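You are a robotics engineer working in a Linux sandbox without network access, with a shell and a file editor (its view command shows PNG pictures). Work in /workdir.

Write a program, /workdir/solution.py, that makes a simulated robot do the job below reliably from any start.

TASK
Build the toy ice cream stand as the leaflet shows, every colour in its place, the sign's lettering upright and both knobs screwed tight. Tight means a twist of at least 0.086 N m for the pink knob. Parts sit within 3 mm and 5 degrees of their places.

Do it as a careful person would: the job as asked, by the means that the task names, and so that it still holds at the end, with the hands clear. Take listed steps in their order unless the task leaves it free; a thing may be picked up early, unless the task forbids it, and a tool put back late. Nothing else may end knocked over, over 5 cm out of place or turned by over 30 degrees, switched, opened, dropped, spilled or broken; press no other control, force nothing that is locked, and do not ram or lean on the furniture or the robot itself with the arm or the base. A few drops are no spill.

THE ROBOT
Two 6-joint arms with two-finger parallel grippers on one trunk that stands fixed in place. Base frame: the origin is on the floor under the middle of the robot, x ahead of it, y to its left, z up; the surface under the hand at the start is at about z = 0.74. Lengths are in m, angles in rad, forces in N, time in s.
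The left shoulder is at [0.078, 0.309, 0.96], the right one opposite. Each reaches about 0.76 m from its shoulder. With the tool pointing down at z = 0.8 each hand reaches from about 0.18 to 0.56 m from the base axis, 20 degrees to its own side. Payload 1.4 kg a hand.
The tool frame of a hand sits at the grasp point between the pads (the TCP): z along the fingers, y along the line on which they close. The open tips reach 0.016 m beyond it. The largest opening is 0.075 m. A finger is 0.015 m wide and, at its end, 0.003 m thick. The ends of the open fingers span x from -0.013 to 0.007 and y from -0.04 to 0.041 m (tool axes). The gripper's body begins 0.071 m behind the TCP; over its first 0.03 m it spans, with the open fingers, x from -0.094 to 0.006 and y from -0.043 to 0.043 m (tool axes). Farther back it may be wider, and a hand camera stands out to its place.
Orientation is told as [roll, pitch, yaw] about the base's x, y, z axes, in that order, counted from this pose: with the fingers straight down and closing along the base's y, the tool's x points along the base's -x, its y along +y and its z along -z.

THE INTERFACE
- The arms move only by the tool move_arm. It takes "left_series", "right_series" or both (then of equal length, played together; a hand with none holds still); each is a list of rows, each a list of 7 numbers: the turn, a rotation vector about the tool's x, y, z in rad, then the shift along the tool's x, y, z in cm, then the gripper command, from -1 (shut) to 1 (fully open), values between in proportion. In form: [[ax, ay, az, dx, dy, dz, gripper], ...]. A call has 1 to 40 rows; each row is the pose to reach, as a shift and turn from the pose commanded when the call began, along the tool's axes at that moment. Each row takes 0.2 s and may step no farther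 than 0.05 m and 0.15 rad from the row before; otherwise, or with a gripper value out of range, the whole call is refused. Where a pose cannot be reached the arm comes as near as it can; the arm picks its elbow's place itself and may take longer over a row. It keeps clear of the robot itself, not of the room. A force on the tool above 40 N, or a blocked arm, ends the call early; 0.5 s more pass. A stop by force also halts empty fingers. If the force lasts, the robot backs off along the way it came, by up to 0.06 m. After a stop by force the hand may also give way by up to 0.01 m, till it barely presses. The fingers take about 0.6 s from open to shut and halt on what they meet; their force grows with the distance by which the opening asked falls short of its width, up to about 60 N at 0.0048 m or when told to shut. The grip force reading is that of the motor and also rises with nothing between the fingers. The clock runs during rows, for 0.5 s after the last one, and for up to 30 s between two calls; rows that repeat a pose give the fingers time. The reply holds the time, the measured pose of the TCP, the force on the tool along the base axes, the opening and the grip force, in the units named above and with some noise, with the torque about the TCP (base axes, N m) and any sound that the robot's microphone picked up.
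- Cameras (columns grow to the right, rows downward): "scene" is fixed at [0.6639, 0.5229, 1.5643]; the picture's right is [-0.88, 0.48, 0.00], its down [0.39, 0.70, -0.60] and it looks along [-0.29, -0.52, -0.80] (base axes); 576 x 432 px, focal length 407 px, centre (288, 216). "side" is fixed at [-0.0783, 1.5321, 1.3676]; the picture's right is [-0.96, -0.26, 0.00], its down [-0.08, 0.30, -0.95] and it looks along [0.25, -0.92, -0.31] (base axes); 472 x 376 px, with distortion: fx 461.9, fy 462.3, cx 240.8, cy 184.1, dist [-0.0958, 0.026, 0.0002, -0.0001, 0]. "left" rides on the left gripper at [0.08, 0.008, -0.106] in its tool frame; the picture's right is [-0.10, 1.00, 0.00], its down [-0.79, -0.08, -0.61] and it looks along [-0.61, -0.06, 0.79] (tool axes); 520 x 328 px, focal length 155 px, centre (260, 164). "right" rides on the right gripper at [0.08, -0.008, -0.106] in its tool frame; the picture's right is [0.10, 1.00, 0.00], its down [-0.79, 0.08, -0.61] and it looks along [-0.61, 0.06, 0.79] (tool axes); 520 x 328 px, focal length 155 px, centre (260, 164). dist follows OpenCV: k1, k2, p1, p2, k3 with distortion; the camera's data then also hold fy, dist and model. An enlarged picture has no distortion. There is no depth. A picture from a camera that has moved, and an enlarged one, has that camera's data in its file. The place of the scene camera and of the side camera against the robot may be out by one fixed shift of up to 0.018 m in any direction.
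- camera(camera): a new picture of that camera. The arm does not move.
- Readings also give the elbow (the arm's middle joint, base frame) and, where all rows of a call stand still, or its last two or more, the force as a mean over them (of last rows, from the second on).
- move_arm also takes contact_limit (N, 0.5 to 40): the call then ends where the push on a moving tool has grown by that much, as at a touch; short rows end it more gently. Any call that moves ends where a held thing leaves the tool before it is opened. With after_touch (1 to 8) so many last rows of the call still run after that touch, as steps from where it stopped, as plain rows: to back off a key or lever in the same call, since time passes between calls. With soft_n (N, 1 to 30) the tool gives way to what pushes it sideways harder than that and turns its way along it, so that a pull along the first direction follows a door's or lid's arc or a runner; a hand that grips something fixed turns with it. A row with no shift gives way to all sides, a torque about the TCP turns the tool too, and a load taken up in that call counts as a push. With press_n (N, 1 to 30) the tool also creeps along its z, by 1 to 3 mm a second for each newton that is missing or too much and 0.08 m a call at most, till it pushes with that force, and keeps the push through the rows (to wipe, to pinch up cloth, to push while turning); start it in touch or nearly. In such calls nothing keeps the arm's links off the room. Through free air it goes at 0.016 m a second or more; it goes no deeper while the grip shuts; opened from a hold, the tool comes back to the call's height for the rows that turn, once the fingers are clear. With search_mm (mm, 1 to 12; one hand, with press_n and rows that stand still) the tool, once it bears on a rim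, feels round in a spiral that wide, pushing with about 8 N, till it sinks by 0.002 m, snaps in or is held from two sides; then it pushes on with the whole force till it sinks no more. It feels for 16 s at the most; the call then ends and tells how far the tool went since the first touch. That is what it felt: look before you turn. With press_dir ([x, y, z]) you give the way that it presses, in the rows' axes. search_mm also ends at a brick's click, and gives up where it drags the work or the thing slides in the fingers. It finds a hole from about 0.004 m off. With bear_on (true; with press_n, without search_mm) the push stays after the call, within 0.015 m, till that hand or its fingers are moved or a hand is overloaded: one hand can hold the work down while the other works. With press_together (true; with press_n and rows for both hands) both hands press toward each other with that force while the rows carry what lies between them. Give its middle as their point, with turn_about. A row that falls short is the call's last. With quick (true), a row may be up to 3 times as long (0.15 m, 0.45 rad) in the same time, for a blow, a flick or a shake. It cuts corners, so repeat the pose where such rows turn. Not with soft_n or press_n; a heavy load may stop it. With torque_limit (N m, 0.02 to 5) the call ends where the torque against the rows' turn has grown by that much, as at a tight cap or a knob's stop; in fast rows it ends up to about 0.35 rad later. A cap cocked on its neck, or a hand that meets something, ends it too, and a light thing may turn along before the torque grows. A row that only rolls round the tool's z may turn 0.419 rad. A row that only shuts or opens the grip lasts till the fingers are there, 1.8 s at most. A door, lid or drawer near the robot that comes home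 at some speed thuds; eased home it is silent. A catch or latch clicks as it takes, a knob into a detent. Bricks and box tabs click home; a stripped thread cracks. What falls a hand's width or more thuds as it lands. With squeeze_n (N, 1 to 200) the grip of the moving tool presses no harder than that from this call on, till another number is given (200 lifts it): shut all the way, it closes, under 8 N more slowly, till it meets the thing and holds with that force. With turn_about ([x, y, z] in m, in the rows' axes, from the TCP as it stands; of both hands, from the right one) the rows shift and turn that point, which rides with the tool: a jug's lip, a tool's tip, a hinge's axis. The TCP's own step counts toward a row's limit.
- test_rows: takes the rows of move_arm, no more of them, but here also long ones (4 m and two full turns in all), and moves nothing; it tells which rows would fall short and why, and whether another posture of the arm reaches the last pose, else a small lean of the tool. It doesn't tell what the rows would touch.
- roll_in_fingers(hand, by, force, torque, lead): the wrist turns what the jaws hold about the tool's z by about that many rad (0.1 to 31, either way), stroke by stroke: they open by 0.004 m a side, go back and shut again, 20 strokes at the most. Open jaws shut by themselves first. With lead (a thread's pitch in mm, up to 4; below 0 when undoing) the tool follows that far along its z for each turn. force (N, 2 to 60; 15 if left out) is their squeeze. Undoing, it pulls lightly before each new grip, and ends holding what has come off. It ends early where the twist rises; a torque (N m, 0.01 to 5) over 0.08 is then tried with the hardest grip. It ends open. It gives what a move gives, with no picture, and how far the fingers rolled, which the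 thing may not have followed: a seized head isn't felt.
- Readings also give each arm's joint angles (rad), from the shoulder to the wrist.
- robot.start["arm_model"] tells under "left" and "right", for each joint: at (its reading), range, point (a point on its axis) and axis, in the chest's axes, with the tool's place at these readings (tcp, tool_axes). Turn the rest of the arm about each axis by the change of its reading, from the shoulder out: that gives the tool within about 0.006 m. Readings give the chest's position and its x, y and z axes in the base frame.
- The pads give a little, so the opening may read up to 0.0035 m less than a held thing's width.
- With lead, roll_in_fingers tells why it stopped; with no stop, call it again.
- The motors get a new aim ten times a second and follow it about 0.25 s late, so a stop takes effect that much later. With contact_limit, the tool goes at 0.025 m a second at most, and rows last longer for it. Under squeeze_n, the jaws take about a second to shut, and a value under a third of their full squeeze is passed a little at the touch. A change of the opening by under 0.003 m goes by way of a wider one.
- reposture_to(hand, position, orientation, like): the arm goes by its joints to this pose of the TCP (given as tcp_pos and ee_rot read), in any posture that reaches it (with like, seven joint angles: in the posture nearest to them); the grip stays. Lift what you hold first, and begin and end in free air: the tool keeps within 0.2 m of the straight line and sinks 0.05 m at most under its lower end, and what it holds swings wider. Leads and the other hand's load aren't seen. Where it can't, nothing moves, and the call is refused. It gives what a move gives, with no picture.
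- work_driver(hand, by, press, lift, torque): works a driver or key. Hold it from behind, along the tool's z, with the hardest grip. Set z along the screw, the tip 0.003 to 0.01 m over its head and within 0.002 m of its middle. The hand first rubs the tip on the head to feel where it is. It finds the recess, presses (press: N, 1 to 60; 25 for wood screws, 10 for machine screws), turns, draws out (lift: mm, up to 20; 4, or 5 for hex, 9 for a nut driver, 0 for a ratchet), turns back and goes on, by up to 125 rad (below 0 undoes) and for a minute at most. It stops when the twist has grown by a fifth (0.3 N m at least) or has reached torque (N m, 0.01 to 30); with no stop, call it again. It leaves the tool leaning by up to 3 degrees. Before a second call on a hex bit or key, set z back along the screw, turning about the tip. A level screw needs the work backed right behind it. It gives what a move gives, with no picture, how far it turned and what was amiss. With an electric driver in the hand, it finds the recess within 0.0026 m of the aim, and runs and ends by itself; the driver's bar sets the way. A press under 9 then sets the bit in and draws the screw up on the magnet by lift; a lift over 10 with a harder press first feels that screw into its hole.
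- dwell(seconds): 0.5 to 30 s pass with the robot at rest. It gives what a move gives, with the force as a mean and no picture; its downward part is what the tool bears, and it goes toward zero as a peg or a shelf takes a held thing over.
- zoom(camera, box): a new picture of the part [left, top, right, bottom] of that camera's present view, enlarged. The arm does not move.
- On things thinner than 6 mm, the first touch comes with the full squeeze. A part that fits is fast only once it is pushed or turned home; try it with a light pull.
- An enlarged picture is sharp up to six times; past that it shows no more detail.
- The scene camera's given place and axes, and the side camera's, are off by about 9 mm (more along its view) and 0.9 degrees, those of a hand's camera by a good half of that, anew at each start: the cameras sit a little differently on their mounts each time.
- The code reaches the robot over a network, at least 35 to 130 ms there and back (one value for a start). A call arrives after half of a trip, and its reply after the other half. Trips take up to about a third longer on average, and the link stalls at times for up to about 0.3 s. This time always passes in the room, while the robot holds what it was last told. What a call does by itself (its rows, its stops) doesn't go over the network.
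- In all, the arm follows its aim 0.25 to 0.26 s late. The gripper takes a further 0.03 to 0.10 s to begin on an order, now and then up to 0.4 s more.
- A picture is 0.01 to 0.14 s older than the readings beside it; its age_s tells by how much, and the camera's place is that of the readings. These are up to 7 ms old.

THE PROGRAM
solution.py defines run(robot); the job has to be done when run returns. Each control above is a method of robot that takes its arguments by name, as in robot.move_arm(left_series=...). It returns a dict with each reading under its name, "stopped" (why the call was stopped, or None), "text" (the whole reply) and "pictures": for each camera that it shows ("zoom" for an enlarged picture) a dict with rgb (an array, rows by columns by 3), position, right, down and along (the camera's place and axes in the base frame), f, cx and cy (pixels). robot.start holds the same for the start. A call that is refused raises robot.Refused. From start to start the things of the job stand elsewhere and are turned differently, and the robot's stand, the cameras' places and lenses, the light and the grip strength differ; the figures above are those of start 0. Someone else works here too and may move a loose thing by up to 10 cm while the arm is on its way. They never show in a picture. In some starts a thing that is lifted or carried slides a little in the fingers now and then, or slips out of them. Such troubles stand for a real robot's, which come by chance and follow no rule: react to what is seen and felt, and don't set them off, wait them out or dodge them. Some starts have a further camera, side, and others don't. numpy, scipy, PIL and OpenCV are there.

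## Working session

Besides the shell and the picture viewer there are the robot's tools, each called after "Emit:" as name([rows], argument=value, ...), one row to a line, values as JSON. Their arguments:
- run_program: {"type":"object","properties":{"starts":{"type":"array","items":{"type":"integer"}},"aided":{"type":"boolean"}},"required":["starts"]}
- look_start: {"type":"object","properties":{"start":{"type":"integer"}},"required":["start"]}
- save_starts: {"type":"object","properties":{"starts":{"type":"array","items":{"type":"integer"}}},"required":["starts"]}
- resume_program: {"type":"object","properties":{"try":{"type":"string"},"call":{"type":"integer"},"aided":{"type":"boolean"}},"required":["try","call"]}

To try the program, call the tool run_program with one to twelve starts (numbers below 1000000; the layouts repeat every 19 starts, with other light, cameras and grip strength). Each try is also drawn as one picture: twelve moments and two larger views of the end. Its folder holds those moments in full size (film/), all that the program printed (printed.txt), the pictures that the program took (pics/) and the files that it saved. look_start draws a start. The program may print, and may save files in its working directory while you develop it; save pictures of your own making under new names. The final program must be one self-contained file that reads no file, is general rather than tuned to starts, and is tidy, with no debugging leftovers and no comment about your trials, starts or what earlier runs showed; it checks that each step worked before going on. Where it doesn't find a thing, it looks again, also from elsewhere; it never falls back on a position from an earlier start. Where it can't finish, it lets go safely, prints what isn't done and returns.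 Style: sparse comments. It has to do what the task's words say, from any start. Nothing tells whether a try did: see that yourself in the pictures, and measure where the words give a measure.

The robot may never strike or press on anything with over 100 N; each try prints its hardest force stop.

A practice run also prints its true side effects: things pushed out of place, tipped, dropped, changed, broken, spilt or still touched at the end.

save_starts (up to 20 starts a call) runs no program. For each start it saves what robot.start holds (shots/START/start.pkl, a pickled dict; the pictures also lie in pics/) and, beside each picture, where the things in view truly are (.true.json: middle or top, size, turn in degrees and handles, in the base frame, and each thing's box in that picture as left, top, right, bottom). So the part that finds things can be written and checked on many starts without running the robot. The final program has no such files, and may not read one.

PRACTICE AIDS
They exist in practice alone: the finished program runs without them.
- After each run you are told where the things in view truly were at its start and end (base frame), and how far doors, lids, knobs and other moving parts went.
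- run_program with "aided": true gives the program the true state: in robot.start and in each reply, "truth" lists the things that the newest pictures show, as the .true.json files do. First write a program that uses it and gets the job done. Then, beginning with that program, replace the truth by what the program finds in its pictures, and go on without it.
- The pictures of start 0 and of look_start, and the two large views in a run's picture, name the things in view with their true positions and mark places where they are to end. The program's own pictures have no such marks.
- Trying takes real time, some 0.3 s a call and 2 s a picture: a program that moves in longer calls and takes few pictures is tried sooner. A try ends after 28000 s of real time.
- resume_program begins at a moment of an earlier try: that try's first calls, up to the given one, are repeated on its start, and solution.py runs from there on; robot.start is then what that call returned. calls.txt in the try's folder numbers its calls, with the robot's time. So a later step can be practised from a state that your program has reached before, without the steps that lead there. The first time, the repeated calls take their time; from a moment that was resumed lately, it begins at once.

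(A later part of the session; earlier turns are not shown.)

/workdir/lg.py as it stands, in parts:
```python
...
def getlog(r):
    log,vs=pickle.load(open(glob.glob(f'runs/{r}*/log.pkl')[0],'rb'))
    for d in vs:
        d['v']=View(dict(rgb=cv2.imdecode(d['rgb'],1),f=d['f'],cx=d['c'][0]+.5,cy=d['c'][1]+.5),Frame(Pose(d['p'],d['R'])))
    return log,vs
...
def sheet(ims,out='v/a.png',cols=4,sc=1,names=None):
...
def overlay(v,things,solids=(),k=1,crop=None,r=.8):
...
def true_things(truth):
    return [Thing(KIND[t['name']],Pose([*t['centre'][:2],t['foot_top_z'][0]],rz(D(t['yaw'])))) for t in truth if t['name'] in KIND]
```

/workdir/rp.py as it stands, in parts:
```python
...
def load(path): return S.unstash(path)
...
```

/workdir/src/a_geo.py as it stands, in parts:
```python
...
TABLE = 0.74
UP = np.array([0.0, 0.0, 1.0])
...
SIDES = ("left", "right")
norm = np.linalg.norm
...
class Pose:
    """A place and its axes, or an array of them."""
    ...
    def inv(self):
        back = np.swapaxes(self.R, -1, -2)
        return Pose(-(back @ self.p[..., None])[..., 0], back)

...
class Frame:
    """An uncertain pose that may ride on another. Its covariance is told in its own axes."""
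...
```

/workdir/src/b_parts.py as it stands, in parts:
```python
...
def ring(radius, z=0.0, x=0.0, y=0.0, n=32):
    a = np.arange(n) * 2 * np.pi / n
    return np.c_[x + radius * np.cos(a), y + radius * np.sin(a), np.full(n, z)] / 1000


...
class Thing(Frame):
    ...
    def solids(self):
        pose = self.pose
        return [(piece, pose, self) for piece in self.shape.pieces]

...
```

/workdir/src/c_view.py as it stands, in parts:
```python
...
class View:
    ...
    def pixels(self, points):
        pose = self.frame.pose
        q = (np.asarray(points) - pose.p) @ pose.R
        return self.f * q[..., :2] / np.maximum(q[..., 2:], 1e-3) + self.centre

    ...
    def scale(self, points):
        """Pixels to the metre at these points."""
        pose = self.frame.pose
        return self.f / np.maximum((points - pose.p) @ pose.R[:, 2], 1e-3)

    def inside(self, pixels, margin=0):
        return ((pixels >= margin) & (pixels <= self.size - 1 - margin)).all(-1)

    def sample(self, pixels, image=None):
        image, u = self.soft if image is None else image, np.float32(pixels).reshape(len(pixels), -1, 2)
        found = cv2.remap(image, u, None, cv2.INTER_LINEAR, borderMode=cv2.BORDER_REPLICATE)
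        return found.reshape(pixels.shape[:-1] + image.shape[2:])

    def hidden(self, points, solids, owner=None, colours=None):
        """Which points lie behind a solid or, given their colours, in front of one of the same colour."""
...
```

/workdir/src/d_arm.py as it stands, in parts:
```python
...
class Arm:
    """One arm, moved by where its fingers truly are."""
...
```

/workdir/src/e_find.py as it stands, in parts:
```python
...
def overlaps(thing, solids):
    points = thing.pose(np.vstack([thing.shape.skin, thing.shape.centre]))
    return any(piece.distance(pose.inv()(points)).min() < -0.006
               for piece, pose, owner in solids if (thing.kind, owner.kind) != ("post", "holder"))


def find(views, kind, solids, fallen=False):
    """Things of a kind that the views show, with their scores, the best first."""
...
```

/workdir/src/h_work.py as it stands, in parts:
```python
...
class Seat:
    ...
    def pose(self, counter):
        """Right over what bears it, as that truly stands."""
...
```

Emit:
run_program(starts=[20,21,22,23,24,27,28,29,30,32,33,34], aided=true)

```text
start 20: the program ran to its end; ended at 37 s after 91 calls; force stops 0; side effects: none; picture: runs/023_start20/film.png
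truly, at the start (base frame, m): toy ice cream counter middle [0.449, -0.05, 0.758], turned -91.0 degrees; toy cone middle [0.368, 0.177, 0.773], turned -147.0 degrees; pink toy scoop middle [0.438, -0.396, 0.762], turned 90.0 degrees; brown toy scoop middle [0.365, -0.284, 0.762], turned 63.0 degrees; toy cream swirl middle [0.594, -0.024, 0.757], turned 119.0 degrees; toy cone middle [0.654, -0.051, 0.773], turned -95.0 degrees; yellow toy scoop middle [0.581, 0.153, 0.762], turned -110.0 degrees; green toy scoop middle [0.333, 0.098, 0.762], turned 87.0 degrees; toy cherry middle [0.462, -0.338, 0.754], turned -76.0 degrees; toy cone middle [0.543, 0.336, 0.773], turned -52.0 degrees; blue toy scoop middle [0.457, -0.267, 0.762], turned 171.0 degrees; purple toy scoop middle [0.458, 0.222, 0.762], turned 151.0 degrees; toy toffee stick middle [0.282, -0.283, 0.759], turned 73.0 degrees; green post middle [0.577, -0.213, 0.851], turned -98.0 degrees; green post middle [0.57, -0.268, 0.851], turned -98.0 degrees; ice cream sign middle [0.3, -0.077, 0.76], turned -85.0 degrees
truly, at the end (base frame, m): toy ice cream counter middle [0.449, -0.05, 0.758], turned -91.0 degrees; toy cone middle [0.368, 0.177, 0.773], turned -147.0 degrees; pink toy scoop middle [0.438, -0.396, 0.762], turned 90.0 degrees; brown toy scoop middle [0.365, -0.284, 0.762], turned 63.0 degrees; toy cream swirl middle [0.594, -0.024, 0.757], turned 119.0 degrees; toy cone middle [0.654, -0.051, 0.773], turned -95.0 degrees; yellow toy scoop middle [0.581, 0.153, 0.762], turned -110.0 degrees; green toy scoop middle [0.333, 0.098, 0.762], turned 87.0 degrees; toy cherry middle [0.462, -0.338, 0.754], turned -76.0 degrees; toy cone middle [0.543, 0.336, 0.773], turned -52.0 degrees; blue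 toy scoop middle [0.457, -0.267, 0.762], turned 171.0 degrees; purple toy scoop middle [0.458, 0.222, 0.762], turned 151.0 degrees; toy toffee stick middle [0.282, -0.283, 0.759], turned 73.0 degrees; green post middle [0.577, -0.213, 0.851], turned -98.0 degrees; green post middle [0.57, -0.268, 0.851], turned -98.0 degrees; ice cream sign middle [0.3, -0.077, 0.76], turned -85.0 degrees

start 21: the program ran to its end; ended at 41 s after 88 calls; force stops 0; side effects: none; picture: runs/023_start21/film.png
truly, at the start (base frame, m): toy ice cream counter middle [0.403, -0.058, 0.758], turned -87.0 degrees; toy cone middle [0.622, -0.095, 0.773], turned 149.0 degrees; pink toy scoop middle [0.359, -0.313, 0.762], turned -170.0 degrees; brown toy scoop middle [0.402, -0.437, 0.762], turned 62.0 degrees; toy cream swirl middle [0.497, 0.115, 0.757], turned 180.0 degrees; toy cone middle [0.534, -0.193, 0.773], turned -70.0 degrees; yellow toy scoop middle [0.569, 0.13, 0.762], turned 112.0 degrees; green toy scoop middle [0.265, 0.108, 0.762], turned -113.0 degrees; toy cherry middle [0.599, -0.235, 0.754], turned -89.0 degrees; toy cone middle [0.437, 0.187, 0.773], turned -53.0 degrees; blue toy scoop middle [0.612, -0.372, 0.762], turned -140.0 degrees; purple toy scoop middle [0.563, 0.207, 0.762], turned 111.0 degrees; toy toffee stick middle [0.266, -0.323, 0.759], turned -66.0 degrees; green post middle [0.487, -0.27, 0.851], turned -88.0 degrees; green post middle [0.49, -0.326, 0.851], turned -88.0 degrees; ice cream sign middle [0.251, -0.107, 0.76], turned -97.0 degrees
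truly, at the end (base frame, m): toy ice cream counter middle [0.403, -0.058, 0.758], turned -87.0 degrees; toy cone middle [0.622, -0.095, 0.773], turned 149.0 degrees; pink toy scoop middle [0.359, -0.313, 0.762], turned -170.0 degrees; brown toy scoop middle [0.402, -0.437, 0.762], turned 62.0 degrees; toy cream swirl middle [0.497, 0.115, 0.757], turned 180.0 degrees; toy cone middle [0.534, -0.193, 0.773], turned -70.0 degrees; yellow toy scoop middle [0.569, 0.13, 0.762], turned 112.0 degrees; green toy scoop middle [0.265, 0.108, 0.762], turned -113.0 degrees; toy cherry middle [0.599, -0.235, 0.754], turned -89.0 degrees; toy cone middle [0.437, 0.187, 0.773], turned -53.0 degrees; blue toy scoop middle [0.612, -0.372, 0.762], turned -140.0 degrees; purple toy scoop middle [0.563, 0.207, 0.762], turned 111.0 degrees; toy toffee stick middle [0.266, -0.323, 0.759], turned -66.0 degrees; green post middle [0.487, -0.27, 0.851], turned -88.0 degrees; green post middle [0.49, -0.326, 0.851], turned -88.0 degrees; ice cream sign middle [0.251, -0.107, 0.76], turned -97.0 degrees

start 22: the program ran to its end; ended at 41 s after 90 calls; force stops 0; side effects: none; picture: runs/023_start22/film.png
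truly, at the start (base frame, m): toy ice cream counter middle [0.412, -0.059, 0.758], turned -86.0 degrees; toy cone middle [0.278, 0.219, 0.773], turned -162.0 degrees; pink toy scoop middle [0.334, -0.287, 0.762], turned -108.0 degrees; brown toy scoop middle [0.34, -0.456, 0.762], turned 70.0 degrees; toy cream swirl middle [0.604, 0.268, 0.757], turned 2.0 degrees; toy cone middle [0.56, -0.23, 0.773], turned 120.0 degrees; yellow toy scoop middle [0.44, 0.191, 0.762], turned 15.0 degrees; green toy scoop middle [0.34, 0.3, 0.762], turned 9.0 degrees; toy cherry middle [0.596, -0.099, 0.754], turned -16.0 degrees; toy cone middle [0.279, 0.132, 0.773], turned -43.0 degrees; blue toy scoop middle [0.499, -0.457, 0.762], turned -24.0 degrees; purple toy scoop middle [0.433, 0.276, 0.762], turned 40.0 degrees; toy toffee stick middle [0.222, -0.087, 0.759], turned 156.0 degrees; green post middle [0.508, -0.308, 0.851], turned -86.0 degrees; green post middle [0.512, -0.364, 0.851], turned -86.0 degrees; ice cream sign middle [0.274, -0.077, 0.76], turned -90.0 degrees
truly, at the end (base frame, m): toy ice cream counter middle [0.412, -0.059, 0.758], turned -86.0 degrees; toy cone middle [0.278, 0.219, 0.773], turned -162.0 degrees; pink toy scoop middle [0.334, -0.287, 0.762], turned -108.0 degrees; brown toy scoop middle [0.34, -0.456, 0.762], turned 70.0 degrees; toy cream swirl middle [0.604, 0.268, 0.757], turned 2.0 degrees; toy cone middle [0.56, -0.23, 0.773], turned 120.0 degrees; yellow toy scoop middle [0.44, 0.191, 0.762], turned 15.0 degrees; green toy scoop middle [0.34, 0.3, 0.762], turned 9.0 degrees; toy cherry middle [0.596, -0.099, 0.754], turned -16.0 degrees; toy cone middle [0.279, 0.132, 0.773], turned -43.0 degrees; blue toy scoop middle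 [0.499, -0.457, 0.762], turned -24.0 degrees; purple toy scoop middle [0.433, 0.276, 0.762], turned 40.0 degrees; toy toffee stick middle [0.222, -0.087, 0.759], turned 156.0 degrees; green post middle [0.508, -0.308, 0.851], turned -86.0 degrees; green post middle [0.512, -0.364, 0.851], turned -86.0 degrees; ice cream sign middle [0.274, -0.077, 0.76], turned -90.0 degrees

start 23: the program ran to its end; ended at 44 s after 92 calls; force stops 0; side effects: none; picture: runs/023_start23/film.png
truly, at the start (base frame, m): toy ice cream counter middle [0.476, 0.015, 0.758], turned -6.0 degrees; toy cone middle [0.572, 0.156, 0.773], turned 50.0 degrees; pink toy scoop middle [0.338, -0.186, 0.762], turned 2.0 degrees; brown toy scoop middle [0.479, -0.181, 0.762], turned -79.0 degrees; toy cream swirl middle [0.478, 0.314, 0.757], turned 72.0 degrees; toy cone middle [0.505, -0.269, 0.773], turned 165.0 degrees; yellow toy scoop middle [0.381, 0.144, 0.762], turned 2.0 degrees; green toy scoop middle [0.288, 0.217, 0.762], turned 11.0 degrees; toy cherry middle [0.406, -0.401, 0.754], turned -104.0 degrees; toy cone middle [0.249, 0.309, 0.773], turned 57.0 degrees; blue toy scoop middle [0.313, -0.384, 0.762], turned 0.0 degrees; purple toy scoop middle [0.59, 0.334, 0.762], turned 18.0 degrees; toy toffee stick middle [0.473, -0.103, 0.759], turned 178.0 degrees; green post middle [0.632, -0.124, 0.851], turned -125.0 degrees; green post middle [0.6, -0.17, 0.851], turned -125.0 degrees; ice cream sign middle [0.288, -0.097, 0.76], turned -90.0 degrees
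truly, at the end (base frame, m): toy ice cream counter middle [0.476, 0.015, 0.758], turned -6.0 degrees; toy cone middle [0.572, 0.156, 0.773], turned 50.0 degrees; pink toy scoop middle [0.338, -0.186, 0.762], turned 2.0 degrees; brown toy scoop middle [0.479, -0.181, 0.762], turned -79.0 degrees; toy cream swirl middle [0.478, 0.314, 0.757], turned 72.0 degrees; toy cone middle [0.505, -0.269, 0.773], turned 165.0 degrees; yellow toy scoop middle [0.381, 0.144, 0.762], turned 2.0 degrees; green toy scoop middle [0.288, 0.217, 0.762], turned 11.0 degrees; toy cherry middle [0.406, -0.401, 0.754], turned -104.0 degrees; toy cone middle [0.249, 0.309, 0.773], turned 57.0 degrees; blue toy scoop middle [0.313, -0.384, 0.762], turned 0.0 degrees; purple toy scoop middle [0.59, 0.334, 0.762], turned 18.0 degrees; toy toffee stick middle [0.473, -0.103, 0.759], turned 178.0 degrees; green post middle [0.632, -0.124, 0.851], turned -125.0 degrees; green post middle [0.6, -0.17, 0.851], turned -125.0 degrees; ice cream sign middle [0.288, -0.097, 0.76], turned -90.0 degrees

start 24: the program ran to its end; ended at 45 s after 87 calls; force stops 0; side effects: none; picture: runs/023_start24/film.png
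truly, at the start (base frame, m): toy ice cream counter middle [0.47, -0.08, 0.758], turned -90.0 degrees; toy cone middle [0.669, 0.031, 0.773], turned 11.0 degrees; pink toy scoop middle [0.419, -0.291, 0.762], turned -42.0 degrees; brown toy scoop middle [0.438, -0.385, 0.762], turned 11.0 degrees; toy cream swirl middle [0.672, -0.082, 0.757], turned 86.0 degrees; toy cone middle [0.544, -0.474, 0.773], turned -135.0 degrees; yellow toy scoop middle [0.364, 0.113, 0.762], turned -177.0 degrees; green toy scoop middle [0.647, 0.112, 0.762], turned 107.0 degrees; toy cherry middle [0.326, -0.3, 0.754], turned 174.0 degrees; toy cone middle [0.511, 0.197, 0.773], turned 140.0 degrees; blue toy scoop middle [0.378, -0.462, 0.762], turned -56.0 degrees; purple toy scoop middle [0.349, 0.294, 0.762], turned -134.0 degrees; toy toffee stick middle [0.621, -0.048, 0.759], turned 106.0 degrees; green post middle [0.549, -0.265, 0.851], turned -75.0 degrees; green post middle [0.564, -0.319, 0.851], turned -75.0 degrees; ice cream sign middle [0.348, -0.064, 0.76], turned -88.0 degrees
truly, at the end (base frame, m): toy ice cream counter middle [0.47, -0.08, 0.758], turned -90.0 degrees; toy cone middle [0.669, 0.031, 0.773], turned 11.0 degrees; pink toy scoop middle [0.419, -0.291, 0.762], turned -42.0 degrees; brown toy scoop middle [0.438, -0.385, 0.762], turned 11.0 degrees; toy cream swirl middle [0.672, -0.082, 0.757], turned 86.0 degrees; toy cone middle [0.544, -0.474, 0.773], turned -135.0 degrees; yellow toy scoop middle [0.364, 0.113, 0.762], turned -177.0 degrees; green toy scoop middle [0.647, 0.112, 0.762], turned 107.0 degrees; toy cherry middle [0.326, -0.3, 0.754], turned 174.0 degrees; toy cone middle [0.511, 0.197, 0.773], turned 140.0 degrees; blue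 toy scoop middle [0.378, -0.462, 0.762], turned -56.0 degrees; purple toy scoop middle [0.349, 0.294, 0.762], turned -134.0 degrees; toy toffee stick middle [0.621, -0.048, 0.759], turned 106.0 degrees; green post middle [0.549, -0.265, 0.851], turned -75.0 degrees; green post middle [0.564, -0.319, 0.851], turned -75.0 degrees; ice cream sign middle [0.348, -0.064, 0.76], turned -88.0 degrees

start 27: the program ran to its end; ended at 38 s after 90 calls; force stops 0; side effects: none; picture: runs/023_start27/film.png
truly, at the start (base frame, m): toy ice cream counter middle [0.439, -0.044, 0.758], turned -88.0 degrees; toy cone middle [0.571, 0.092, 0.773], turned -32.0 degrees; pink toy scoop middle [0.362, -0.458, 0.762], turned 70.0 degrees; brown toy scoop middle [0.237, -0.187, 0.762], turned -83.0 degrees; toy cream swirl middle [0.424, 0.144, 0.757], turned -14.0 degrees; toy cone middle [0.386, -0.308, 0.773], turned 50.0 degrees; yellow toy scoop middle [0.579, -0.023, 0.762], turned -95.0 degrees; green toy scoop middle [0.248, 0.203, 0.762], turned -83.0 degrees; toy cherry middle [0.315, -0.269, 0.754], turned -102.0 degrees; toy cone middle [0.484, 0.227, 0.773], turned 44.0 degrees; blue toy scoop middle [0.601, -0.104, 0.762], turned -99.0 degrees; purple toy scoop middle [0.318, 0.324, 0.762], turned 90.0 degrees; toy toffee stick middle [0.58, -0.395, 0.759], turned -51.0 degrees; green post middle [0.562, -0.273, 0.851], turned -110.0 degrees; green post middle [0.543, -0.326, 0.851], turned -110.0 degrees; ice cream sign middle [0.327, -0.033, 0.76], turned -90.0 degrees
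truly, at the end (base frame, m): toy ice cream counter middle [0.439, -0.044, 0.758], turned -88.0 degrees; toy cone middle [0.571, 0.092, 0.773], turned -32.0 degrees; pink toy scoop middle [0.362, -0.458, 0.762], turned 70.0 degrees; brown toy scoop middle [0.237, -0.187, 0.762], turned -83.0 degrees; toy cream swirl middle [0.424, 0.144, 0.757], turned -14.0 degrees; toy cone middle [0.386, -0.308, 0.773], turned 50.0 degrees; yellow toy scoop middle [0.579, -0.023, 0.762], turned -95.0 degrees; green toy scoop middle [0.248, 0.203, 0.762], turned -83.0 degrees; toy cherry middle [0.315, -0.269, 0.754], turned -102.0 degrees; toy cone middle [0.484, 0.227, 0.773], turned 44.0 degrees; blue toy scoop middle [0.601, -0.104, 0.762], turned -99.0 degrees; purple toy scoop middle [0.318, 0.324, 0.762], turned 90.0 degrees; toy toffee stick middle [0.58, -0.395, 0.759], turned -51.0 degrees; green post middle [0.562, -0.273, 0.851], turned -110.0 degrees; green post middle [0.543, -0.326, 0.851], turned -110.0 degrees; ice cream sign middle [0.327, -0.033, 0.76], turned -90.0 degrees

start 28: the program ran to its end; ended at 43 s after 88 calls; force stops 0; side effects: none; picture: runs/023_start28/film.png
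truly, at the start (base frame, m): toy ice cream counter middle [0.417, -0.047, 0.758], turned -87.0 degrees; toy cone middle [0.443, 0.218, 0.773], turned 102.0 degrees; pink toy scoop middle [0.322, -0.384, 0.762], turned 38.0 degrees; brown toy scoop middle [0.279, -0.221, 0.762], turned -12.0 degrees; toy cream swirl middle [0.519, 0.28, 0.757], turned -152.0 degrees; toy cone middle [0.595, 0.081, 0.773], turned -11.0 degrees; yellow toy scoop middle [0.598, 0.146, 0.762], turned 176.0 degrees; green toy scoop middle [0.263, 0.179, 0.762], turned -49.0 degrees; toy cherry middle [0.319, -0.305, 0.754], turned 169.0 degrees; toy cone middle [0.359, 0.221, 0.773], turned -100.0 degrees; blue toy scoop middle [0.462, -0.404, 0.762], turned 128.0 degrees; purple toy scoop middle [0.317, 0.325, 0.762], turned -22.0 degrees; toy toffee stick middle [0.242, -0.045, 0.759], turned 35.0 degrees; green post middle [0.567, -0.2, 0.851], turned -110.0 degrees; green post middle [0.548, -0.252, 0.851], turned -110.0 degrees; ice cream sign middle [0.285, -0.03, 0.76], turned -90.0 degrees
truly, at the end (base frame, m): toy ice cream counter middle [0.417, -0.047, 0.758], turned -87.0 degrees; toy cone middle [0.443, 0.218, 0.773], turned 102.0 degrees; pink toy scoop middle [0.322, -0.384, 0.762], turned 38.0 degrees; brown toy scoop middle [0.279, -0.221, 0.762], turned -12.0 degrees; toy cream swirl middle [0.519, 0.28, 0.757], turned -152.0 degrees; toy cone middle [0.595, 0.081, 0.773], turned -11.0 degrees; yellow toy scoop middle [0.598, 0.146, 0.762], turned 176.0 degrees; green toy scoop middle [0.263, 0.179, 0.762], turned -49.0 degrees; toy cherry middle [0.319, -0.305, 0.754], turned 169.0 degrees; toy cone middle [0.359, 0.221, 0.773], turned -100.0 degrees; blue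 toy scoop middle [0.462, -0.404, 0.762], turned 128.0 degrees; purple toy scoop middle [0.317, 0.325, 0.762], turned -22.0 degrees; toy toffee stick middle [0.242, -0.045, 0.759], turned 35.0 degrees; green post middle [0.567, -0.2, 0.851], turned -110.0 degrees; green post middle [0.548, -0.252, 0.851], turned -110.0 degrees; ice cream sign middle [0.285, -0.03, 0.76], turned -90.0 degrees

start 29: the program ran to its end; ended at 38 s after 90 calls; force stops 0; side effects: none; picture: runs/023_start29/film.png
truly, at the start (base frame, m): toy ice cream counter middle [0.469, 0.055, 0.758], turned 6.0 degrees; toy cone middle [0.344, 0.183, 0.773], turned 40.0 degrees; pink toy scoop middle [0.454, -0.198, 0.762], turned -163.0 degrees; brown toy scoop middle [0.277, -0.233, 0.762], turned 122.0 degrees; toy cream swirl middle [0.456, 0.298, 0.757], turned -177.0 degrees; toy cone middle [0.263, -0.312, 0.773], turned 155.0 degrees; yellow toy scoop middle [0.523, 0.197, 0.762], turned 29.0 degrees; green toy scoop middle [0.31, 0.26, 0.762], turned -75.0 degrees; toy cherry middle [0.287, -0.149, 0.754], turned 100.0 degrees; toy cone middle [0.392, 0.47, 0.773], turned -3.0 degrees; blue toy scoop middle [0.596, -0.27, 0.762], turned -108.0 degrees; purple toy scoop middle [0.44, 0.209, 0.762], turned -165.0 degrees; toy toffee stick middle [0.372, -0.127, 0.759], turned -162.0 degrees; green post middle [0.549, -0.118, 0.851], turned -74.0 degrees; green post middle [0.565, -0.171, 0.851], turned -74.0 degrees; ice cream sign middle [0.25, 0.054, 0.76], turned -90.0 degrees
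truly, at the end (base frame, m): toy ice cream counter middle [0.469, 0.055, 0.758], turned 6.0 degrees; toy cone middle [0.344, 0.183, 0.773], turned 40.0 degrees; pink toy scoop middle [0.454, -0.198, 0.762], turned -163.0 degrees; brown toy scoop middle [0.277, -0.233, 0.762], turned 122.0 degrees; toy cream swirl middle [0.456, 0.298, 0.757], turned -177.0 degrees; toy cone middle [0.263, -0.312, 0.773], turned 155.0 degrees; yellow toy scoop middle [0.523, 0.197, 0.762], turned 29.0 degrees; green toy scoop middle [0.31, 0.26, 0.762], turned -75.0 degrees; toy cherry middle [0.287, -0.149, 0.754], turned 100.0 degrees; toy cone middle [0.392, 0.47, 0.773], turned -3.0 degrees; blue toy scoop middle [0.596, -0.27, 0.762], turned -108.0 degrees; purple toy scoop middle [0.44, 0.209, 0.762], turned -165.0 degrees; toy toffee stick middle [0.372, -0.127, 0.759], turned -162.0 degrees; green post middle [0.549, -0.118, 0.851], turned -74.0 degrees; green post middle [0.565, -0.171, 0.851], turned -74.0 degrees; ice cream sign middle [0.25, 0.054, 0.76], turned -90.0 degrees

start 30: the program ran to its end; ended at 38 s after 93 calls; force stops 0; side effects: none; picture: runs/023_start30/film.png
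truly, at the start (base frame, m): toy ice cream counter middle [0.489, -0.017, 0.758], turned 56.0 degrees; toy cone middle [0.412, 0.278, 0.773], turned -88.0 degrees; pink toy scoop middle [0.329, -0.387, 0.762], turned 159.0 degrees; brown toy scoop middle [0.247, -0.328, 0.762], turned 144.0 degrees; toy cream swirl middle [0.344, 0.196, 0.757], turned 51.0 degrees; toy cone middle [0.348, -0.25, 0.773], turned -130.0 degrees; yellow toy scoop middle [0.308, 0.311, 0.762], turned 36.0 degrees; green toy scoop middle [0.269, 0.113, 0.762], turned -124.0 degrees; toy cherry middle [0.432, -0.233, 0.754], turned 57.0 degrees; toy cone middle [0.55, 0.194, 0.773], turned -68.0 degrees; blue toy scoop middle [0.605, -0.299, 0.762], turned 158.0 degrees; purple toy scoop middle [0.499, 0.287, 0.762], turned -103.0 degrees; toy toffee stick middle [0.526, -0.408, 0.759], turned -30.0 degrees; green post middle [0.509, -0.267, 0.851], turned -93.0 degrees; green post middle [0.507, -0.323, 0.851], turned -93.0 degrees; ice cream sign middle [0.254, -0.1, 0.76], turned -100.0 degrees
truly, at the end (base frame, m): toy ice cream counter middle [0.489, -0.017, 0.758], turned 56.0 degrees; toy cone middle [0.412, 0.278, 0.773], turned -88.0 degrees; pink toy scoop middle [0.329, -0.387, 0.762], turned 159.0 degrees; brown toy scoop middle [0.247, -0.328, 0.762], turned 144.0 degrees; toy cream swirl middle [0.344, 0.196, 0.757], turned 51.0 degrees; toy cone middle [0.348, -0.25, 0.773], turned -130.0 degrees; yellow toy scoop middle [0.308, 0.311, 0.762], turned 36.0 degrees; green toy scoop middle [0.269, 0.113, 0.762], turned -124.0 degrees; toy cherry middle [0.432, -0.233, 0.754], turned 57.0 degrees; toy cone middle [0.55, 0.194, 0.773], turned -68.0 degrees; blue toy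 scoop middle [0.605, -0.299, 0.762], turned 158.0 degrees; purple toy scoop middle [0.499, 0.287, 0.762], turned -103.0 degrees; toy toffee stick middle [0.526, -0.408, 0.759], turned -30.0 degrees; green post middle [0.509, -0.267, 0.851], turned -93.0 degrees; green post middle [0.507, -0.323, 0.851], turned -93.0 degrees; ice cream sign middle [0.254, -0.1, 0.76], turned -100.0 degrees

start 32: the program ran to its end; ended at 37 s after 87 calls; force stops 0; side effects: none; picture: runs/023_start32/film.png
truly, at the start (base frame, m): toy ice cream counter middle [0.444, 0.005, 0.758], turned 10.0 degrees; toy cone middle [0.271, 0.403, 0.773], turned -2.0 degrees; pink toy scoop middle [0.231, -0.228, 0.762], turned -102.0 degrees; brown toy scoop middle [0.345, -0.361, 0.762], turned 107.0 degrees; toy cream swirl middle [0.515, 0.164, 0.757], turned 146.0 degrees; toy cone middle [0.35, -0.286, 0.773], turned 35.0 degrees; yellow toy scoop middle [0.303, 0.175, 0.762], turned -60.0 degrees; green toy scoop middle [0.239, 0.327, 0.762], turned -148.0 degrees; toy cherry middle [0.41, -0.285, 0.754], turned 90.0 degrees; toy cone middle [0.439, 0.149, 0.773], turned 173.0 degrees; blue toy scoop middle [0.509, -0.372, 0.762], turned 133.0 degrees; purple toy scoop middle [0.514, 0.334, 0.762], turned -16.0 degrees; toy toffee stick middle [0.328, -0.206, 0.759], turned -153.0 degrees; green post middle [0.458, -0.143, 0.851], turned -121.0 degrees; green post middle [0.429, -0.191, 0.851], turned -121.0 degrees; ice cream sign middle [0.198, 0.052, 0.76], turned -93.0 degrees
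truly, at the end (base frame, m): toy ice cream counter middle [0.444, 0.005, 0.758], turned 10.0 degrees; toy cone middle [0.271, 0.403, 0.773], turned -2.0 degrees; pink toy scoop middle [0.231, -0.228, 0.762], turned -102.0 degrees; brown toy scoop middle [0.345, -0.361, 0.762], turned 107.0 degrees; toy cream swirl middle [0.515, 0.164, 0.757], turned 146.0 degrees; toy cone middle [0.35, -0.286, 0.773], turned 35.0 degrees; yellow toy scoop middle [0.303, 0.175, 0.762], turned -60.0 degrees; green toy scoop middle [0.239, 0.327, 0.762], turned -148.0 degrees; toy cherry middle [0.41, -0.285, 0.754], turned 90.0 degrees; toy cone middle [0.439, 0.149, 0.773], turned 173.0 degrees; blue toy scoop middle [0.509, -0.372, 0.762], turned 133.0 degrees; purple toy scoop middle [0.514, 0.334, 0.762], turned -16.0 degrees; toy toffee stick middle [0.328, -0.206, 0.759], turned -153.0 degrees; green post middle [0.458, -0.143, 0.851], turned -121.0 degrees; green post middle [0.429, -0.191, 0.851], turned -121.0 degrees; ice cream sign middle [0.198, 0.052, 0.76], turned -93.0 degrees

start 33: the program ran to its end; ended at 38 s after 92 calls; force stops 0; side effects: none; picture: runs/023_start33/film.png
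truly, at the start (base frame, m): toy ice cream counter middle [0.466, -0.033, 0.758], turned -104.0 degrees; toy cone middle [0.61, 0.1, 0.773], turned -94.0 degrees; pink toy scoop middle [0.34, -0.387, 0.762], turned -155.0 degrees; brown toy scoop middle [0.428, -0.314, 0.762], turned -102.0 degrees; toy cream swirl middle [0.495, 0.254, 0.757], turned -172.0 degrees; toy cone middle [0.339, -0.25, 0.773], turned 156.0 degrees; yellow toy scoop middle [0.663, 0.231, 0.762], turned -109.0 degrees; green toy scoop middle [0.418, 0.366, 0.762], turned 80.0 degrees; toy cherry middle [0.606, -0.164, 0.754], turned -106.0 degrees; toy cone middle [0.391, 0.232, 0.773], turned -99.0 degrees; blue toy scoop middle [0.623, -0.413, 0.762], turned 48.0 degrees; purple toy scoop middle [0.286, 0.115, 0.762], turned -95.0 degrees; toy toffee stick middle [0.453, -0.235, 0.759], turned 108.0 degrees; green post middle [0.534, -0.246, 0.851], turned -105.0 degrees; green post middle [0.519, -0.3, 0.851], turned -105.0 degrees; ice cream sign middle [0.335, -0.03, 0.76], turned -90.0 degrees
truly, at the end (base frame, m): toy ice cream counter middle [0.466, -0.033, 0.758], turned -104.0 degrees; toy cone middle [0.61, 0.1, 0.773], turned -94.0 degrees; pink toy scoop middle [0.34, -0.387, 0.762], turned -155.0 degrees; brown toy scoop middle [0.428, -0.314, 0.762], turned -102.0 degrees; toy cream swirl middle [0.495, 0.254, 0.757], turned -172.0 degrees; toy cone middle [0.339, -0.25, 0.773], turned 156.0 degrees; yellow toy scoop middle [0.663, 0.231, 0.762], turned -109.0 degrees; green toy scoop middle [0.418, 0.366, 0.762], turned 80.0 degrees; toy cherry middle [0.606, -0.164, 0.754], turned -106.0 degrees; toy cone middle [0.391, 0.232, 0.773], turned -99.0 degrees;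 blue toy scoop middle [0.623, -0.413, 0.762], turned 48.0 degrees; purple toy scoop middle [0.286, 0.115, 0.762], turned -95.0 degrees; toy toffee stick middle [0.453, -0.235, 0.759], turned 108.0 degrees; green post middle [0.534, -0.246, 0.851], turned -105.0 degrees; green post middle [0.519, -0.3, 0.851], turned -105.0 degrees; ice cream sign middle [0.335, -0.03, 0.76], turned -90.0 degrees

start 34: the program ran to its end; ended at 39 s after 92 calls; force stops 0; side effects: none; picture: runs/023_start34/film.png
truly, at the start (base frame, m): toy ice cream counter middle [0.405, -0.105, 0.758], turned -98.0 degrees; toy cone middle [0.544, 0.295, 0.773], turned 9.0 degrees; pink toy scoop middle [0.294, -0.477, 0.762], turned -11.0 degrees; brown toy scoop middle [0.466, -0.476, 0.762], turned -61.0 degrees; toy cream swirl middle [0.473, 0.239, 0.757], turned 136.0 degrees; toy cone middle [0.609, -0.205, 0.773], turned -35.0 degrees; yellow toy scoop middle [0.32, 0.25, 0.762], turned -146.0 degrees; green toy scoop middle [0.29, 0.165, 0.762], turned 26.0 degrees; toy cherry middle [0.539, -0.189, 0.754], turned 91.0 degrees; toy cone middle [0.65, 0.088, 0.773], turned 55.0 degrees; blue toy scoop middle [0.365, -0.342, 0.762], turned -2.0 degrees; purple toy scoop middle [0.403, 0.224, 0.762], turned 158.0 degrees; toy toffee stick middle [0.587, -0.049, 0.759], turned 84.0 degrees; green post middle [0.551, -0.311, 0.851], turned -86.0 degrees; green post middle [0.554, -0.367, 0.851], turned -86.0 degrees; ice cream sign middle [0.256, -0.092, 0.76], turned -90.0 degrees
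truly, at the end (base frame, m): toy ice cream counter middle [0.405, -0.105, 0.758], turned -98.0 degrees; toy cone middle [0.544, 0.295, 0.773], turned 9.0 degrees; pink toy scoop middle [0.294, -0.477, 0.762], turned -11.0 degrees; brown toy scoop middle [0.466, -0.476, 0.762], turned -61.0 degrees; toy cream swirl middle [0.473, 0.239, 0.757], turned 136.0 degrees; toy cone middle [0.609, -0.205, 0.773], turned -35.0 degrees; yellow toy scoop middle [0.32, 0.25, 0.762], turned -146.0 degrees; green toy scoop middle [0.29, 0.165, 0.762], turned 26.0 degrees; toy cherry middle [0.539, -0.189, 0.754], turned 91.0 degrees; toy cone middle [0.65, 0.088, 0.773], turned 55.0 degrees; blue toy scoop middle [0.365, -0.342, 0.762], turned -2.0 degrees; purple toy scoop middle [0.403, 0.224, 0.762], turned 158.0 degrees; toy toffee stick middle [0.587, -0.049, 0.759], turned 84.0 degrees; green post middle [0.551, -0.311, 0.851], turned -86.0 degrees; green post middle [0.554, -0.367, 0.851], turned -86.0 degrees; ice cream sign middle [0.256, -0.092, 0.76], turned -90.0 degrees
```

```bash
cd /workdir; for d in runs/023_*; do echo $d $(grep -E "register" $d/dbg.txt | awk '{printf "%s:%s:%s ",substr($4,1,2),$5,$6}') $(grep -E "pictures|real|Trace" $d/dbg.txt); done
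```

```text
runs/023_start20 sc:0:0.86 si:0:0.89 le:0:0.83 le:11:0.71 le:0:0.90 ri:0:0.78 ri:0:0.88 ri:0:1.00 [91 37] pictures 81 [91 37] real 161 s
runs/023_start21 sc:0:0.97 si:0:0.87 le:0:0.79 le:0:0.91 le:0:0.91 ri:0:0.84 ri:0:0.92 ri:0:0.99 [88 41] pictures 78 [88 41] real 156 s
runs/023_start22 sc:0:1.00 si:0:0.77 le:0:0.78 le:0:0.89 le:0:0.91 ri:0:0.85 ri:0:0.92 ri:0:0.98 [90 41] pictures 80 [90 41] real 176 s
runs/023_start23 sc:0:0.89 si:0:0.85 le:0:0.76 le:0:0.97 le:0:0.87 ri:0:0.83 ri:0:0.93 ri:0:0.85 [92 44] pictures 82 [92 44] real 185 s
runs/023_start24 sc:0:0.98 si:11:0.69 le:11:0.70 le:0:0.85 le:0:0.85 ri:0:0.80 ri:0:0.84 ri:0:0.90 [87 45] pictures 77 [87 45] real 184 s
runs/023_start27 sc:0:0.94 si:0:0.84 le:11:0.72 le:0:0.88 le:0:0.93 ri:0:0.84 ri:0:0.88 ri:0:0.99 [90 38] pictures 80 [90 38] real 178 s
runs/023_start28 sc:0:0.81 si:1:0.84 le:0:0.76 le:0:0.86 le:0:0.89 ri:1:0.85 ri:0:0.79 ri:0:0.93 [88 43] pictures 78 [88 43] real 162 s
runs/023_start29 sc:0:0.92 si:0:0.83 le:0:0.84 le:0:0.99 le:0:0.87 ri:0:0.93 ri:0:0.99 ri:0:0.92 [90 38] pictures 80 [90 38] real 160 s
runs/023_start30 sc:0:0.97 si:0:0.95 le:0:0.92 le:0:0.97 le:0:0.97 ri:0:0.99 ri:0:0.97 ri:0:0.99 [93 38] pictures 83 [93 38] real 178 s
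runs/023_start32 sc:0:0.99 si:11:0.67 le:0:0.84 le:0:0.99 le:0:0.85 ri:0:0.88 ri:0:1.00 ri:0:0.82 [87 37] pictures 77 [87 37] real 169 s
runs/023_start33 sc:0:0.83 si:0:0.97 le:0:0.76 le:0:0.89 le:0:0.86 ri:0:0.83 ri:0:0.92 ri:0:1.00 [92 38] pictures 82 [92 38] real 182 s
runs/023_start34 sc:0:0.94 si:0:0.73 le:0:0.80 le:0:0.90 le:0:0.92 ri:0:0.85 ri:0:0.95 ri:0:1.00 [92 39] pictures 82 [92 39] real 161 s
```

```bash
cd /workdir && cat > sv.py <<'E'
"""survey data offline"""
from lg import *
import lg
def say(*a): pass
def survey(run):
    log,vs=getlog(run); st=pickle.load(open('shots/0/start.pkl','rb'))
    class R: start=st
    arms={s:Arm(R,s) for s in SIDES}; seen={}
    for d in vs: seen.update({(t['name'],*np.round(t['centre'],2)):t for t in d['truth']})
    T=true_things(list(seen.values())); C=[t for t in T if t.kind=='counter'][0]; out=[]
    E=[Pose(p,R) for k,p,R in vs[-1]['things'] if k=='counter'][0]; G=E*C.pose.inv()
    for t in T: t.local=G*t.local
    for d in vs:
        if 'name' not in d: continue
        for s,a in arms.items(): a.hand.local=Pose(*d['arms'][s][:2]); a.width=d['arms'][s][2]
        v=d['v']; v.screens=[x for s,a in arms.items() for x in a.solids(s==d['cam'])].copy; v.frame=Frame(Pose(*d['est'])); v.cam=d['cam']; v.name=d['name']; v.cell=d.get('cell'); out.append(v)
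    return out,T,C
def crop(v,p,size=0.11,n=110):
    u=v.pixels(p); k=n/(size*v.scale(p))
    M=np.float32([[k,0,n/2-k*u[0]],[0,k,n/2-k*u[1]]]); return cv2.warpAffine(v.rgb,M,(n,n),flags=cv2.INTER_AREA)
def best_views(vs,p):
    groups={}
    for v in vs:
        if v.name=='tile' and v.inside(v.pixels(p),10) and not v.hidden(p[None],v.screens())[0]:
            groups.setdefault(tuple(v.frame.pose.p.round(2)),[]).append(v)
    return [min(g,key=lambda v:norm(v.cell-p)) for g in groups.values()]
RUNS=[r[5:] for r in sorted(glob.glob('runs/023_*'))]
E
cat > t4.py <<'E'
from sv import *
ims=[];names=[]
for r in RUNS:
    vs,T,C=survey(r); row=[]
    for t in [t for t in T if t.kind=='cone']:
        B=best_views(vs,t.centre); B=B[:2]+sorted(B[2:],key=lambda v:-v.scale(t.centre))[:2]
        row+=[crop(v,t.centre,0.11,100) for v in B]+[np.zeros((100,100,3))]*(4-len(B))
    ims+=row
sheet(ims,'v/a.png',cols=12)
E
python3 t4.py
```

```text
(no output)
```

View /workdir/v/a.png

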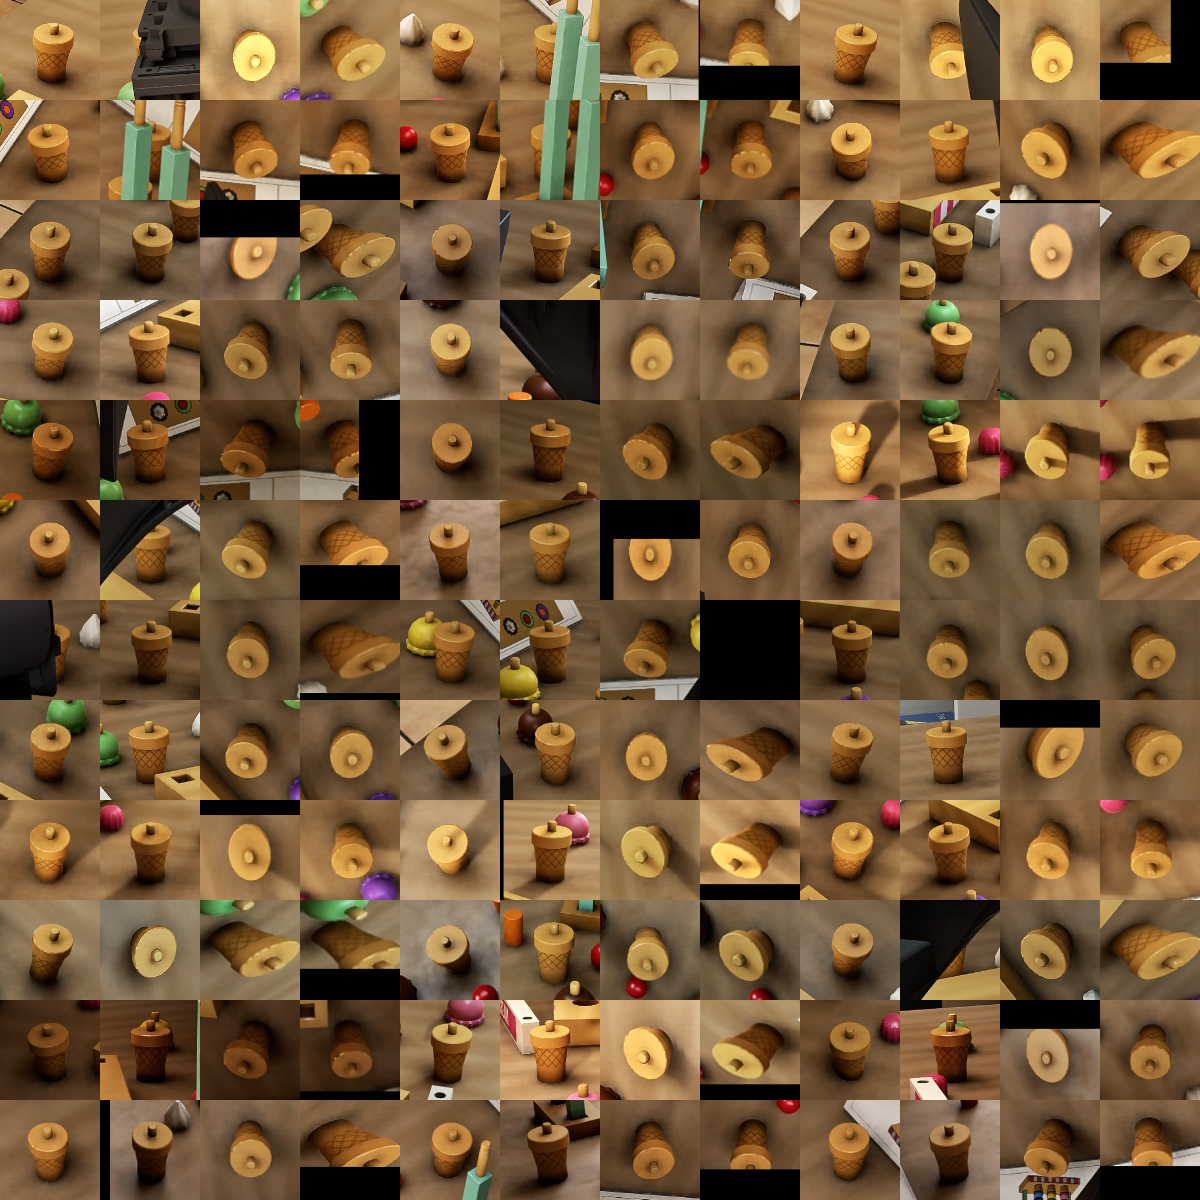

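```bash
cd /workdir && cat > e16.py <<'E'
from sv import *
from multiprocessing import Pool
ORDER=[('leaflet',1),('sign',1),('post',2)]+[(k,1) for k in 'blue purple green pink yellow brown cherry toffee'.split()]+[('knob',2),('cone',3),('swirl',1)]
def one(r):
    vs,T,C=survey(r); t0=time.time(); known=[C]; out=r[9:]+':'
    if 'noside' in sys.argv: vs=[v for v in vs if v.cam!='side']
    for kind,cnt in ORDER:
        f=find([v for v in vs if (v.name=='full')==(kind=='leaflet')],kind,[s for t in known for s in t.solids()]); got=[]
        for s,t in f:
            if not overlaps(t,[x for _,g in got for x in g.solids()]): got.append((s,t))
        err=lambda t:min([norm(t.pose.p-x.pose.p)*1000 for x in T if x.kind==kind] or [0])
        out+=' %s:'%kind[:3]+','.join('%.0f'%(100*s)+('(%.0f)'%err(t) if err(t)>3 else '') for s,t in got[:cnt])+('/%.0f'%(100*got[cnt][0]) if len(got)>cnt else '')+'!'*(cnt-len(got))
        known+=[t for _,t in got[:cnt]]
    vs[0].screens=list
    return out+' %.0fs'%(time.time()-t0), overlay(vs[0],known,r=.6)
if __name__=='__main__':
    cv2.setNumThreads(1); ims=[]
    for o,im in Pool(2).imap(one,[r for r in RUNS if r[9:] in sys.argv or 'all' in sys.argv]): print(o,flush=True); ims.append(im)
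    sheet(ims,'v/a.png',cols=3)
E
OMP_NUM_THREADS=1 OPENBLAS_NUM_THREADS=1 timeout 570 python3 e16.py all
```

```text
20: lea:67 sig:42 pos:35,33/14 blu:68 pur:54 gre:48 pin:56(4)/6 yel:55/11 bro:56/5 che:69(3)/19 tof:37/20 kno:57,55 con:29,17,6(141)/5 swi:49/18 176s
21: lea:67 sig:48 pos:46,25(14)/22 blu:63 pur:57 gre:59/1 pin:62/3 yel:57 bro:55/6 che:60/21 tof:70/14 kno:55,53/4 con:19,9(211),8(272)/2 swi:32/17 169s
22: lea:66 sig:44 pos:48,39 blu:58 pur:58 gre:54 pin:63 yel:50 bro:55/8 che:64 tof:52/12 kno:66,61 con:41,40,40/8 swi:64/26 170s
23: lea:66 sig:45 pos:47,36/20 blu:69 pur:72 gre:62 pin:64/4 yel:66 bro:45/4 che:52/7 tof:75/13 kno:69,58 con:48,42,35/4 swi:65/21 164s
24: lea:64 sig:37 pos:28,24/20 blu:58 pur:44 gre:47 pin:66/6 yel:40/2 bro:58/11 che:61/12 tof:46/14 kno:50,49 con:21,8(205),7(282)/6 swi:14(641)/8 156s
27: lea:71/6 sig:37 pos:44,31/11 blu:73 pur:64 gre:63 pin:61 yel:66 bro:48/5 che:60/11 tof:66/11 kno:60,51 con:44,39,31/4 swi:49/16 173s
```

```bash
cd /workdir && pkill -f e16.py; cat > t4.py <<'E'
from sv import *
def hsv(c):
    h,s,v=cv2.cvtColor(np.float32(np.array(c)/255).reshape(1,1,3),cv2.COLOR_RGB2HSV)[0,0]; return '%3.0f %2.0f %2.0f'%(h,100*s,100*v)
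grid=np.array([[x,y,TABLE] for x in np.arange(0.22,0.6,0.02) for y in np.arange(-0.45,0.45,0.02)])
print('            table    | counter  | signtop  | conetop  | coneside | round cone')
for r in RUNS:
    vs,T,C=survey(r); S=[s for t in T for s in t.solids()]; sign=[t for t in T if t.kind=='sign'][0]; cones=[t for t in T if t.kind=='cone']
    sets=[grid,C.pose(np.array([[x,0.02,0.036] for x in np.arange(-0.1,0.1,0.01)])),sign.pose(np.array([[x,0,0.04] for x in np.arange(-0.1,0.1,0.01)])),np.vstack([t.pose(ring(15,56)) for t in cones]),np.vstack([t.pose(ring(19,35)) for t in cones]),np.vstack([t.pose(ring(45,0)) for t in cones])]
    for cam in ('scene','side','left','right'):
        out=[]
        for P in sets:
            cs=[]
            for v in vs:
                if v.cam==cam and v.name=='full':
                    ok=v.inside(v.pixels(P)); ok&=~v.hidden(P+0.001*UP,S+v.screens())
                    if ok.any(): cs.append(v.sample(v.pixels(P[ok]),v.rgb))
            out.append(hsv(np.median(np.vstack(cs),0)) if cs else '    -    ')
        print(r[9:],cam.ljust(5),' | '.join(out))
E
python3 t4.py
```

```text
            table    | counter  | signtop  | conetop  | coneside | round cone
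20 scene  33 49 70 |     -     |  44 11 98 |  39 59 90 |  28 84 61 |  30 54 62
20 side   32 54 64 |     -     |  40 12 93 |  33 45 57 |  39 66 47 |  33 54 59
20 left   35 48 76 |     -     | 159  0 100 |  42 58 98 |  32 78 68 |  33 49 72
20 right  33 51 63 |     -     |  56  5 95 |  40 59 83 |  32 77 65 |  32 53 59
21 scene  30 54 60 |     -     |  58  7 100 |  35 67 86 |  28 85 48 |  29 57 55
21 side   29 58 56 |     -     |  41 13 92 |  36 61 79 |  33 76 54 |  36 55 54
21 left   30 56 56 |     -     |  44 13 93 |  35 67 79 |  27 89 44 |  30 62 49
21 right  30 55 58 |     -     |  42 11 98 |  33 67 78 |  28 83 55 |  29 61 50
22 scene  29 41 47 |     -     |  29  6 87 |  34 59 72 |  30 80 42 |  29 43 39
22 side   32 42 46 |     -     |  91  2 91 |  38 57 75 |  31 88 32 |  32 43 45
22 left   28 44 52 |     -     |  24  8 99 |  33 55 85 |  26 87 37 |  28 43 50
22 right  31 44 45 |     -     |  39  5 84 |  36 60 70 |  30 78 50 |  29 47 41
23 scene  31 38 57 |     -     |  74  0 97 |  38 55 82 |  28 78 46 |  30 42 48
23 side   30 44 59 |     -     |  84  0 100 |  36 58 86 |  25 81 33 |  29 45 52
23 left   31 46 49 |     -     |  44  7 83 |  35 63 71 |  30 81 41 |  30 46 44
23 right  30 43 54 |     -     |  49  2 94 |  37 59 80 |  31 72 47 |  31 45 49
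24 scene  29 51 61 |     -     |  53 10 100 |  32 65 72 |  32 82 54 |  30 58 45
24 side   28 58 50 |     -     |     -     |  32 61 69 |  28 90 37 |  30 60 43
24 left   30 53 54 |     -     |  47 10 91 |  33 65 62 |  29 92 33 |  30 63 38
24 right  31 48 66 |     -     |  77  0 100 |  33 69 69 |  29 85 43 |  30 57 41
27 scene  28 42 55 |     -     |  30 13 93 |  33 60 81 |  27 86 36 |  28 44 51
27 side   32 48 47 |     -     |  58  6 87 |  36 63 73 |  31 79 52 |  32 50 45
27 left   34 44 43 |     -     | 130  3 82 |  38 61 65 |  33 79 38 |  34 47 40
27 right  30 53 48 |     -     |  36 13 91 |  34 67 77 |  28 82 54 |  30 55 46
28 scene  31 48 43 |     -     |     -     |  36 67 63 |  28 78 40 |  31 51 36
28 side   30 48 39 |     -     |  43  8 82 |  34 65 64 |  28 90 27 |  31 53 39
28 left   32 48 37 |     -     |  53  7 73 |  34 65 58 |  31 85 34 |  32 51 35
28 right  31 53 34 |     -     |  37 13 72 |  32 67 56 |  30 82 39 |  30 57 32
29 scene  31 44 50 |     -     |  47  9 87 |  36 58 75 |  26 88 37 |  31 42 44
29 side   32 49 49 |     -     |  51  6 90 |  35 57 80 |  31 77 51 |  32 50 47
29 left   31 50 46 |     -     |  41  8 85 |  35 63 75 |  30 84 38 |  30 51 41
29 right  31 52 46 |     -     |  44 10 85 |  35 64 73 |  29 83 47 |  31 53 43
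30 scene  31 49 58 |     -     |  46  7 99 |  36 66 82 |  31 80 71 |  30 53 55
30 side   31 50 58 |     -     |  45  8 99 |  36 63 83 |  27 86 42 |  29 54 55
30 left   31 52 61 |     -     |  53  7 100 |  36 64 90 |  31 84 49 |  30 55 57
30 right  32 50 51 |     -     |  73  5 81 |  42 60 74 |  37 71 64 |  32 51 51
32 scene  32 31 49 |     -     |  71  7 71 |  36 54 77 |  32 81 36 |  34 33 47
32 side   34 46 42 |     -     |     -     |  38 64 70 |  31 70 45 |  31 48 38
32 left   34 39 42 |     -     | 137  4 70 |  38 58 68 |  30 90 25 |  37 40 41
32 right  34 39 40 |     -     | 175  6 75 |  38 58 70 |  34 72 48 |  36 41 41
33 scene  30 52 47 |     -     |  47  8 81 |  34 67 67 |  25 94 29 |  30 54 41
33 side   28 53 62 |     -     |  33 13 100 |  33 53 85 |  26 90 34 |  26 58 50
33 left   30 47 51 |     -     |  44  6 88 |  35 60 66 |  28 90 28 |  31 44 43
33 right  28 52 62 |     -     |  54  8 100 |  32 65 87 |  22 95 29 |  26 55 61
34 scene  28 46 59 |  41 48 93 |  57  2 100 |  31 63 76 |  29 81 51 |  28 50 48
34 side   30 40 60 |     -     |  29  6 92 |  32 52 70 |  26 91 21 |  26 39 48
34 left   30 42 55 |     -     |  56  3 96 |  32 61 68 |  29 85 39 |  30 49 43
34 right  29 47 57 |     -     |  43  5 100 |  30 64 72 |  29 81 45 |  28 51 45
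```

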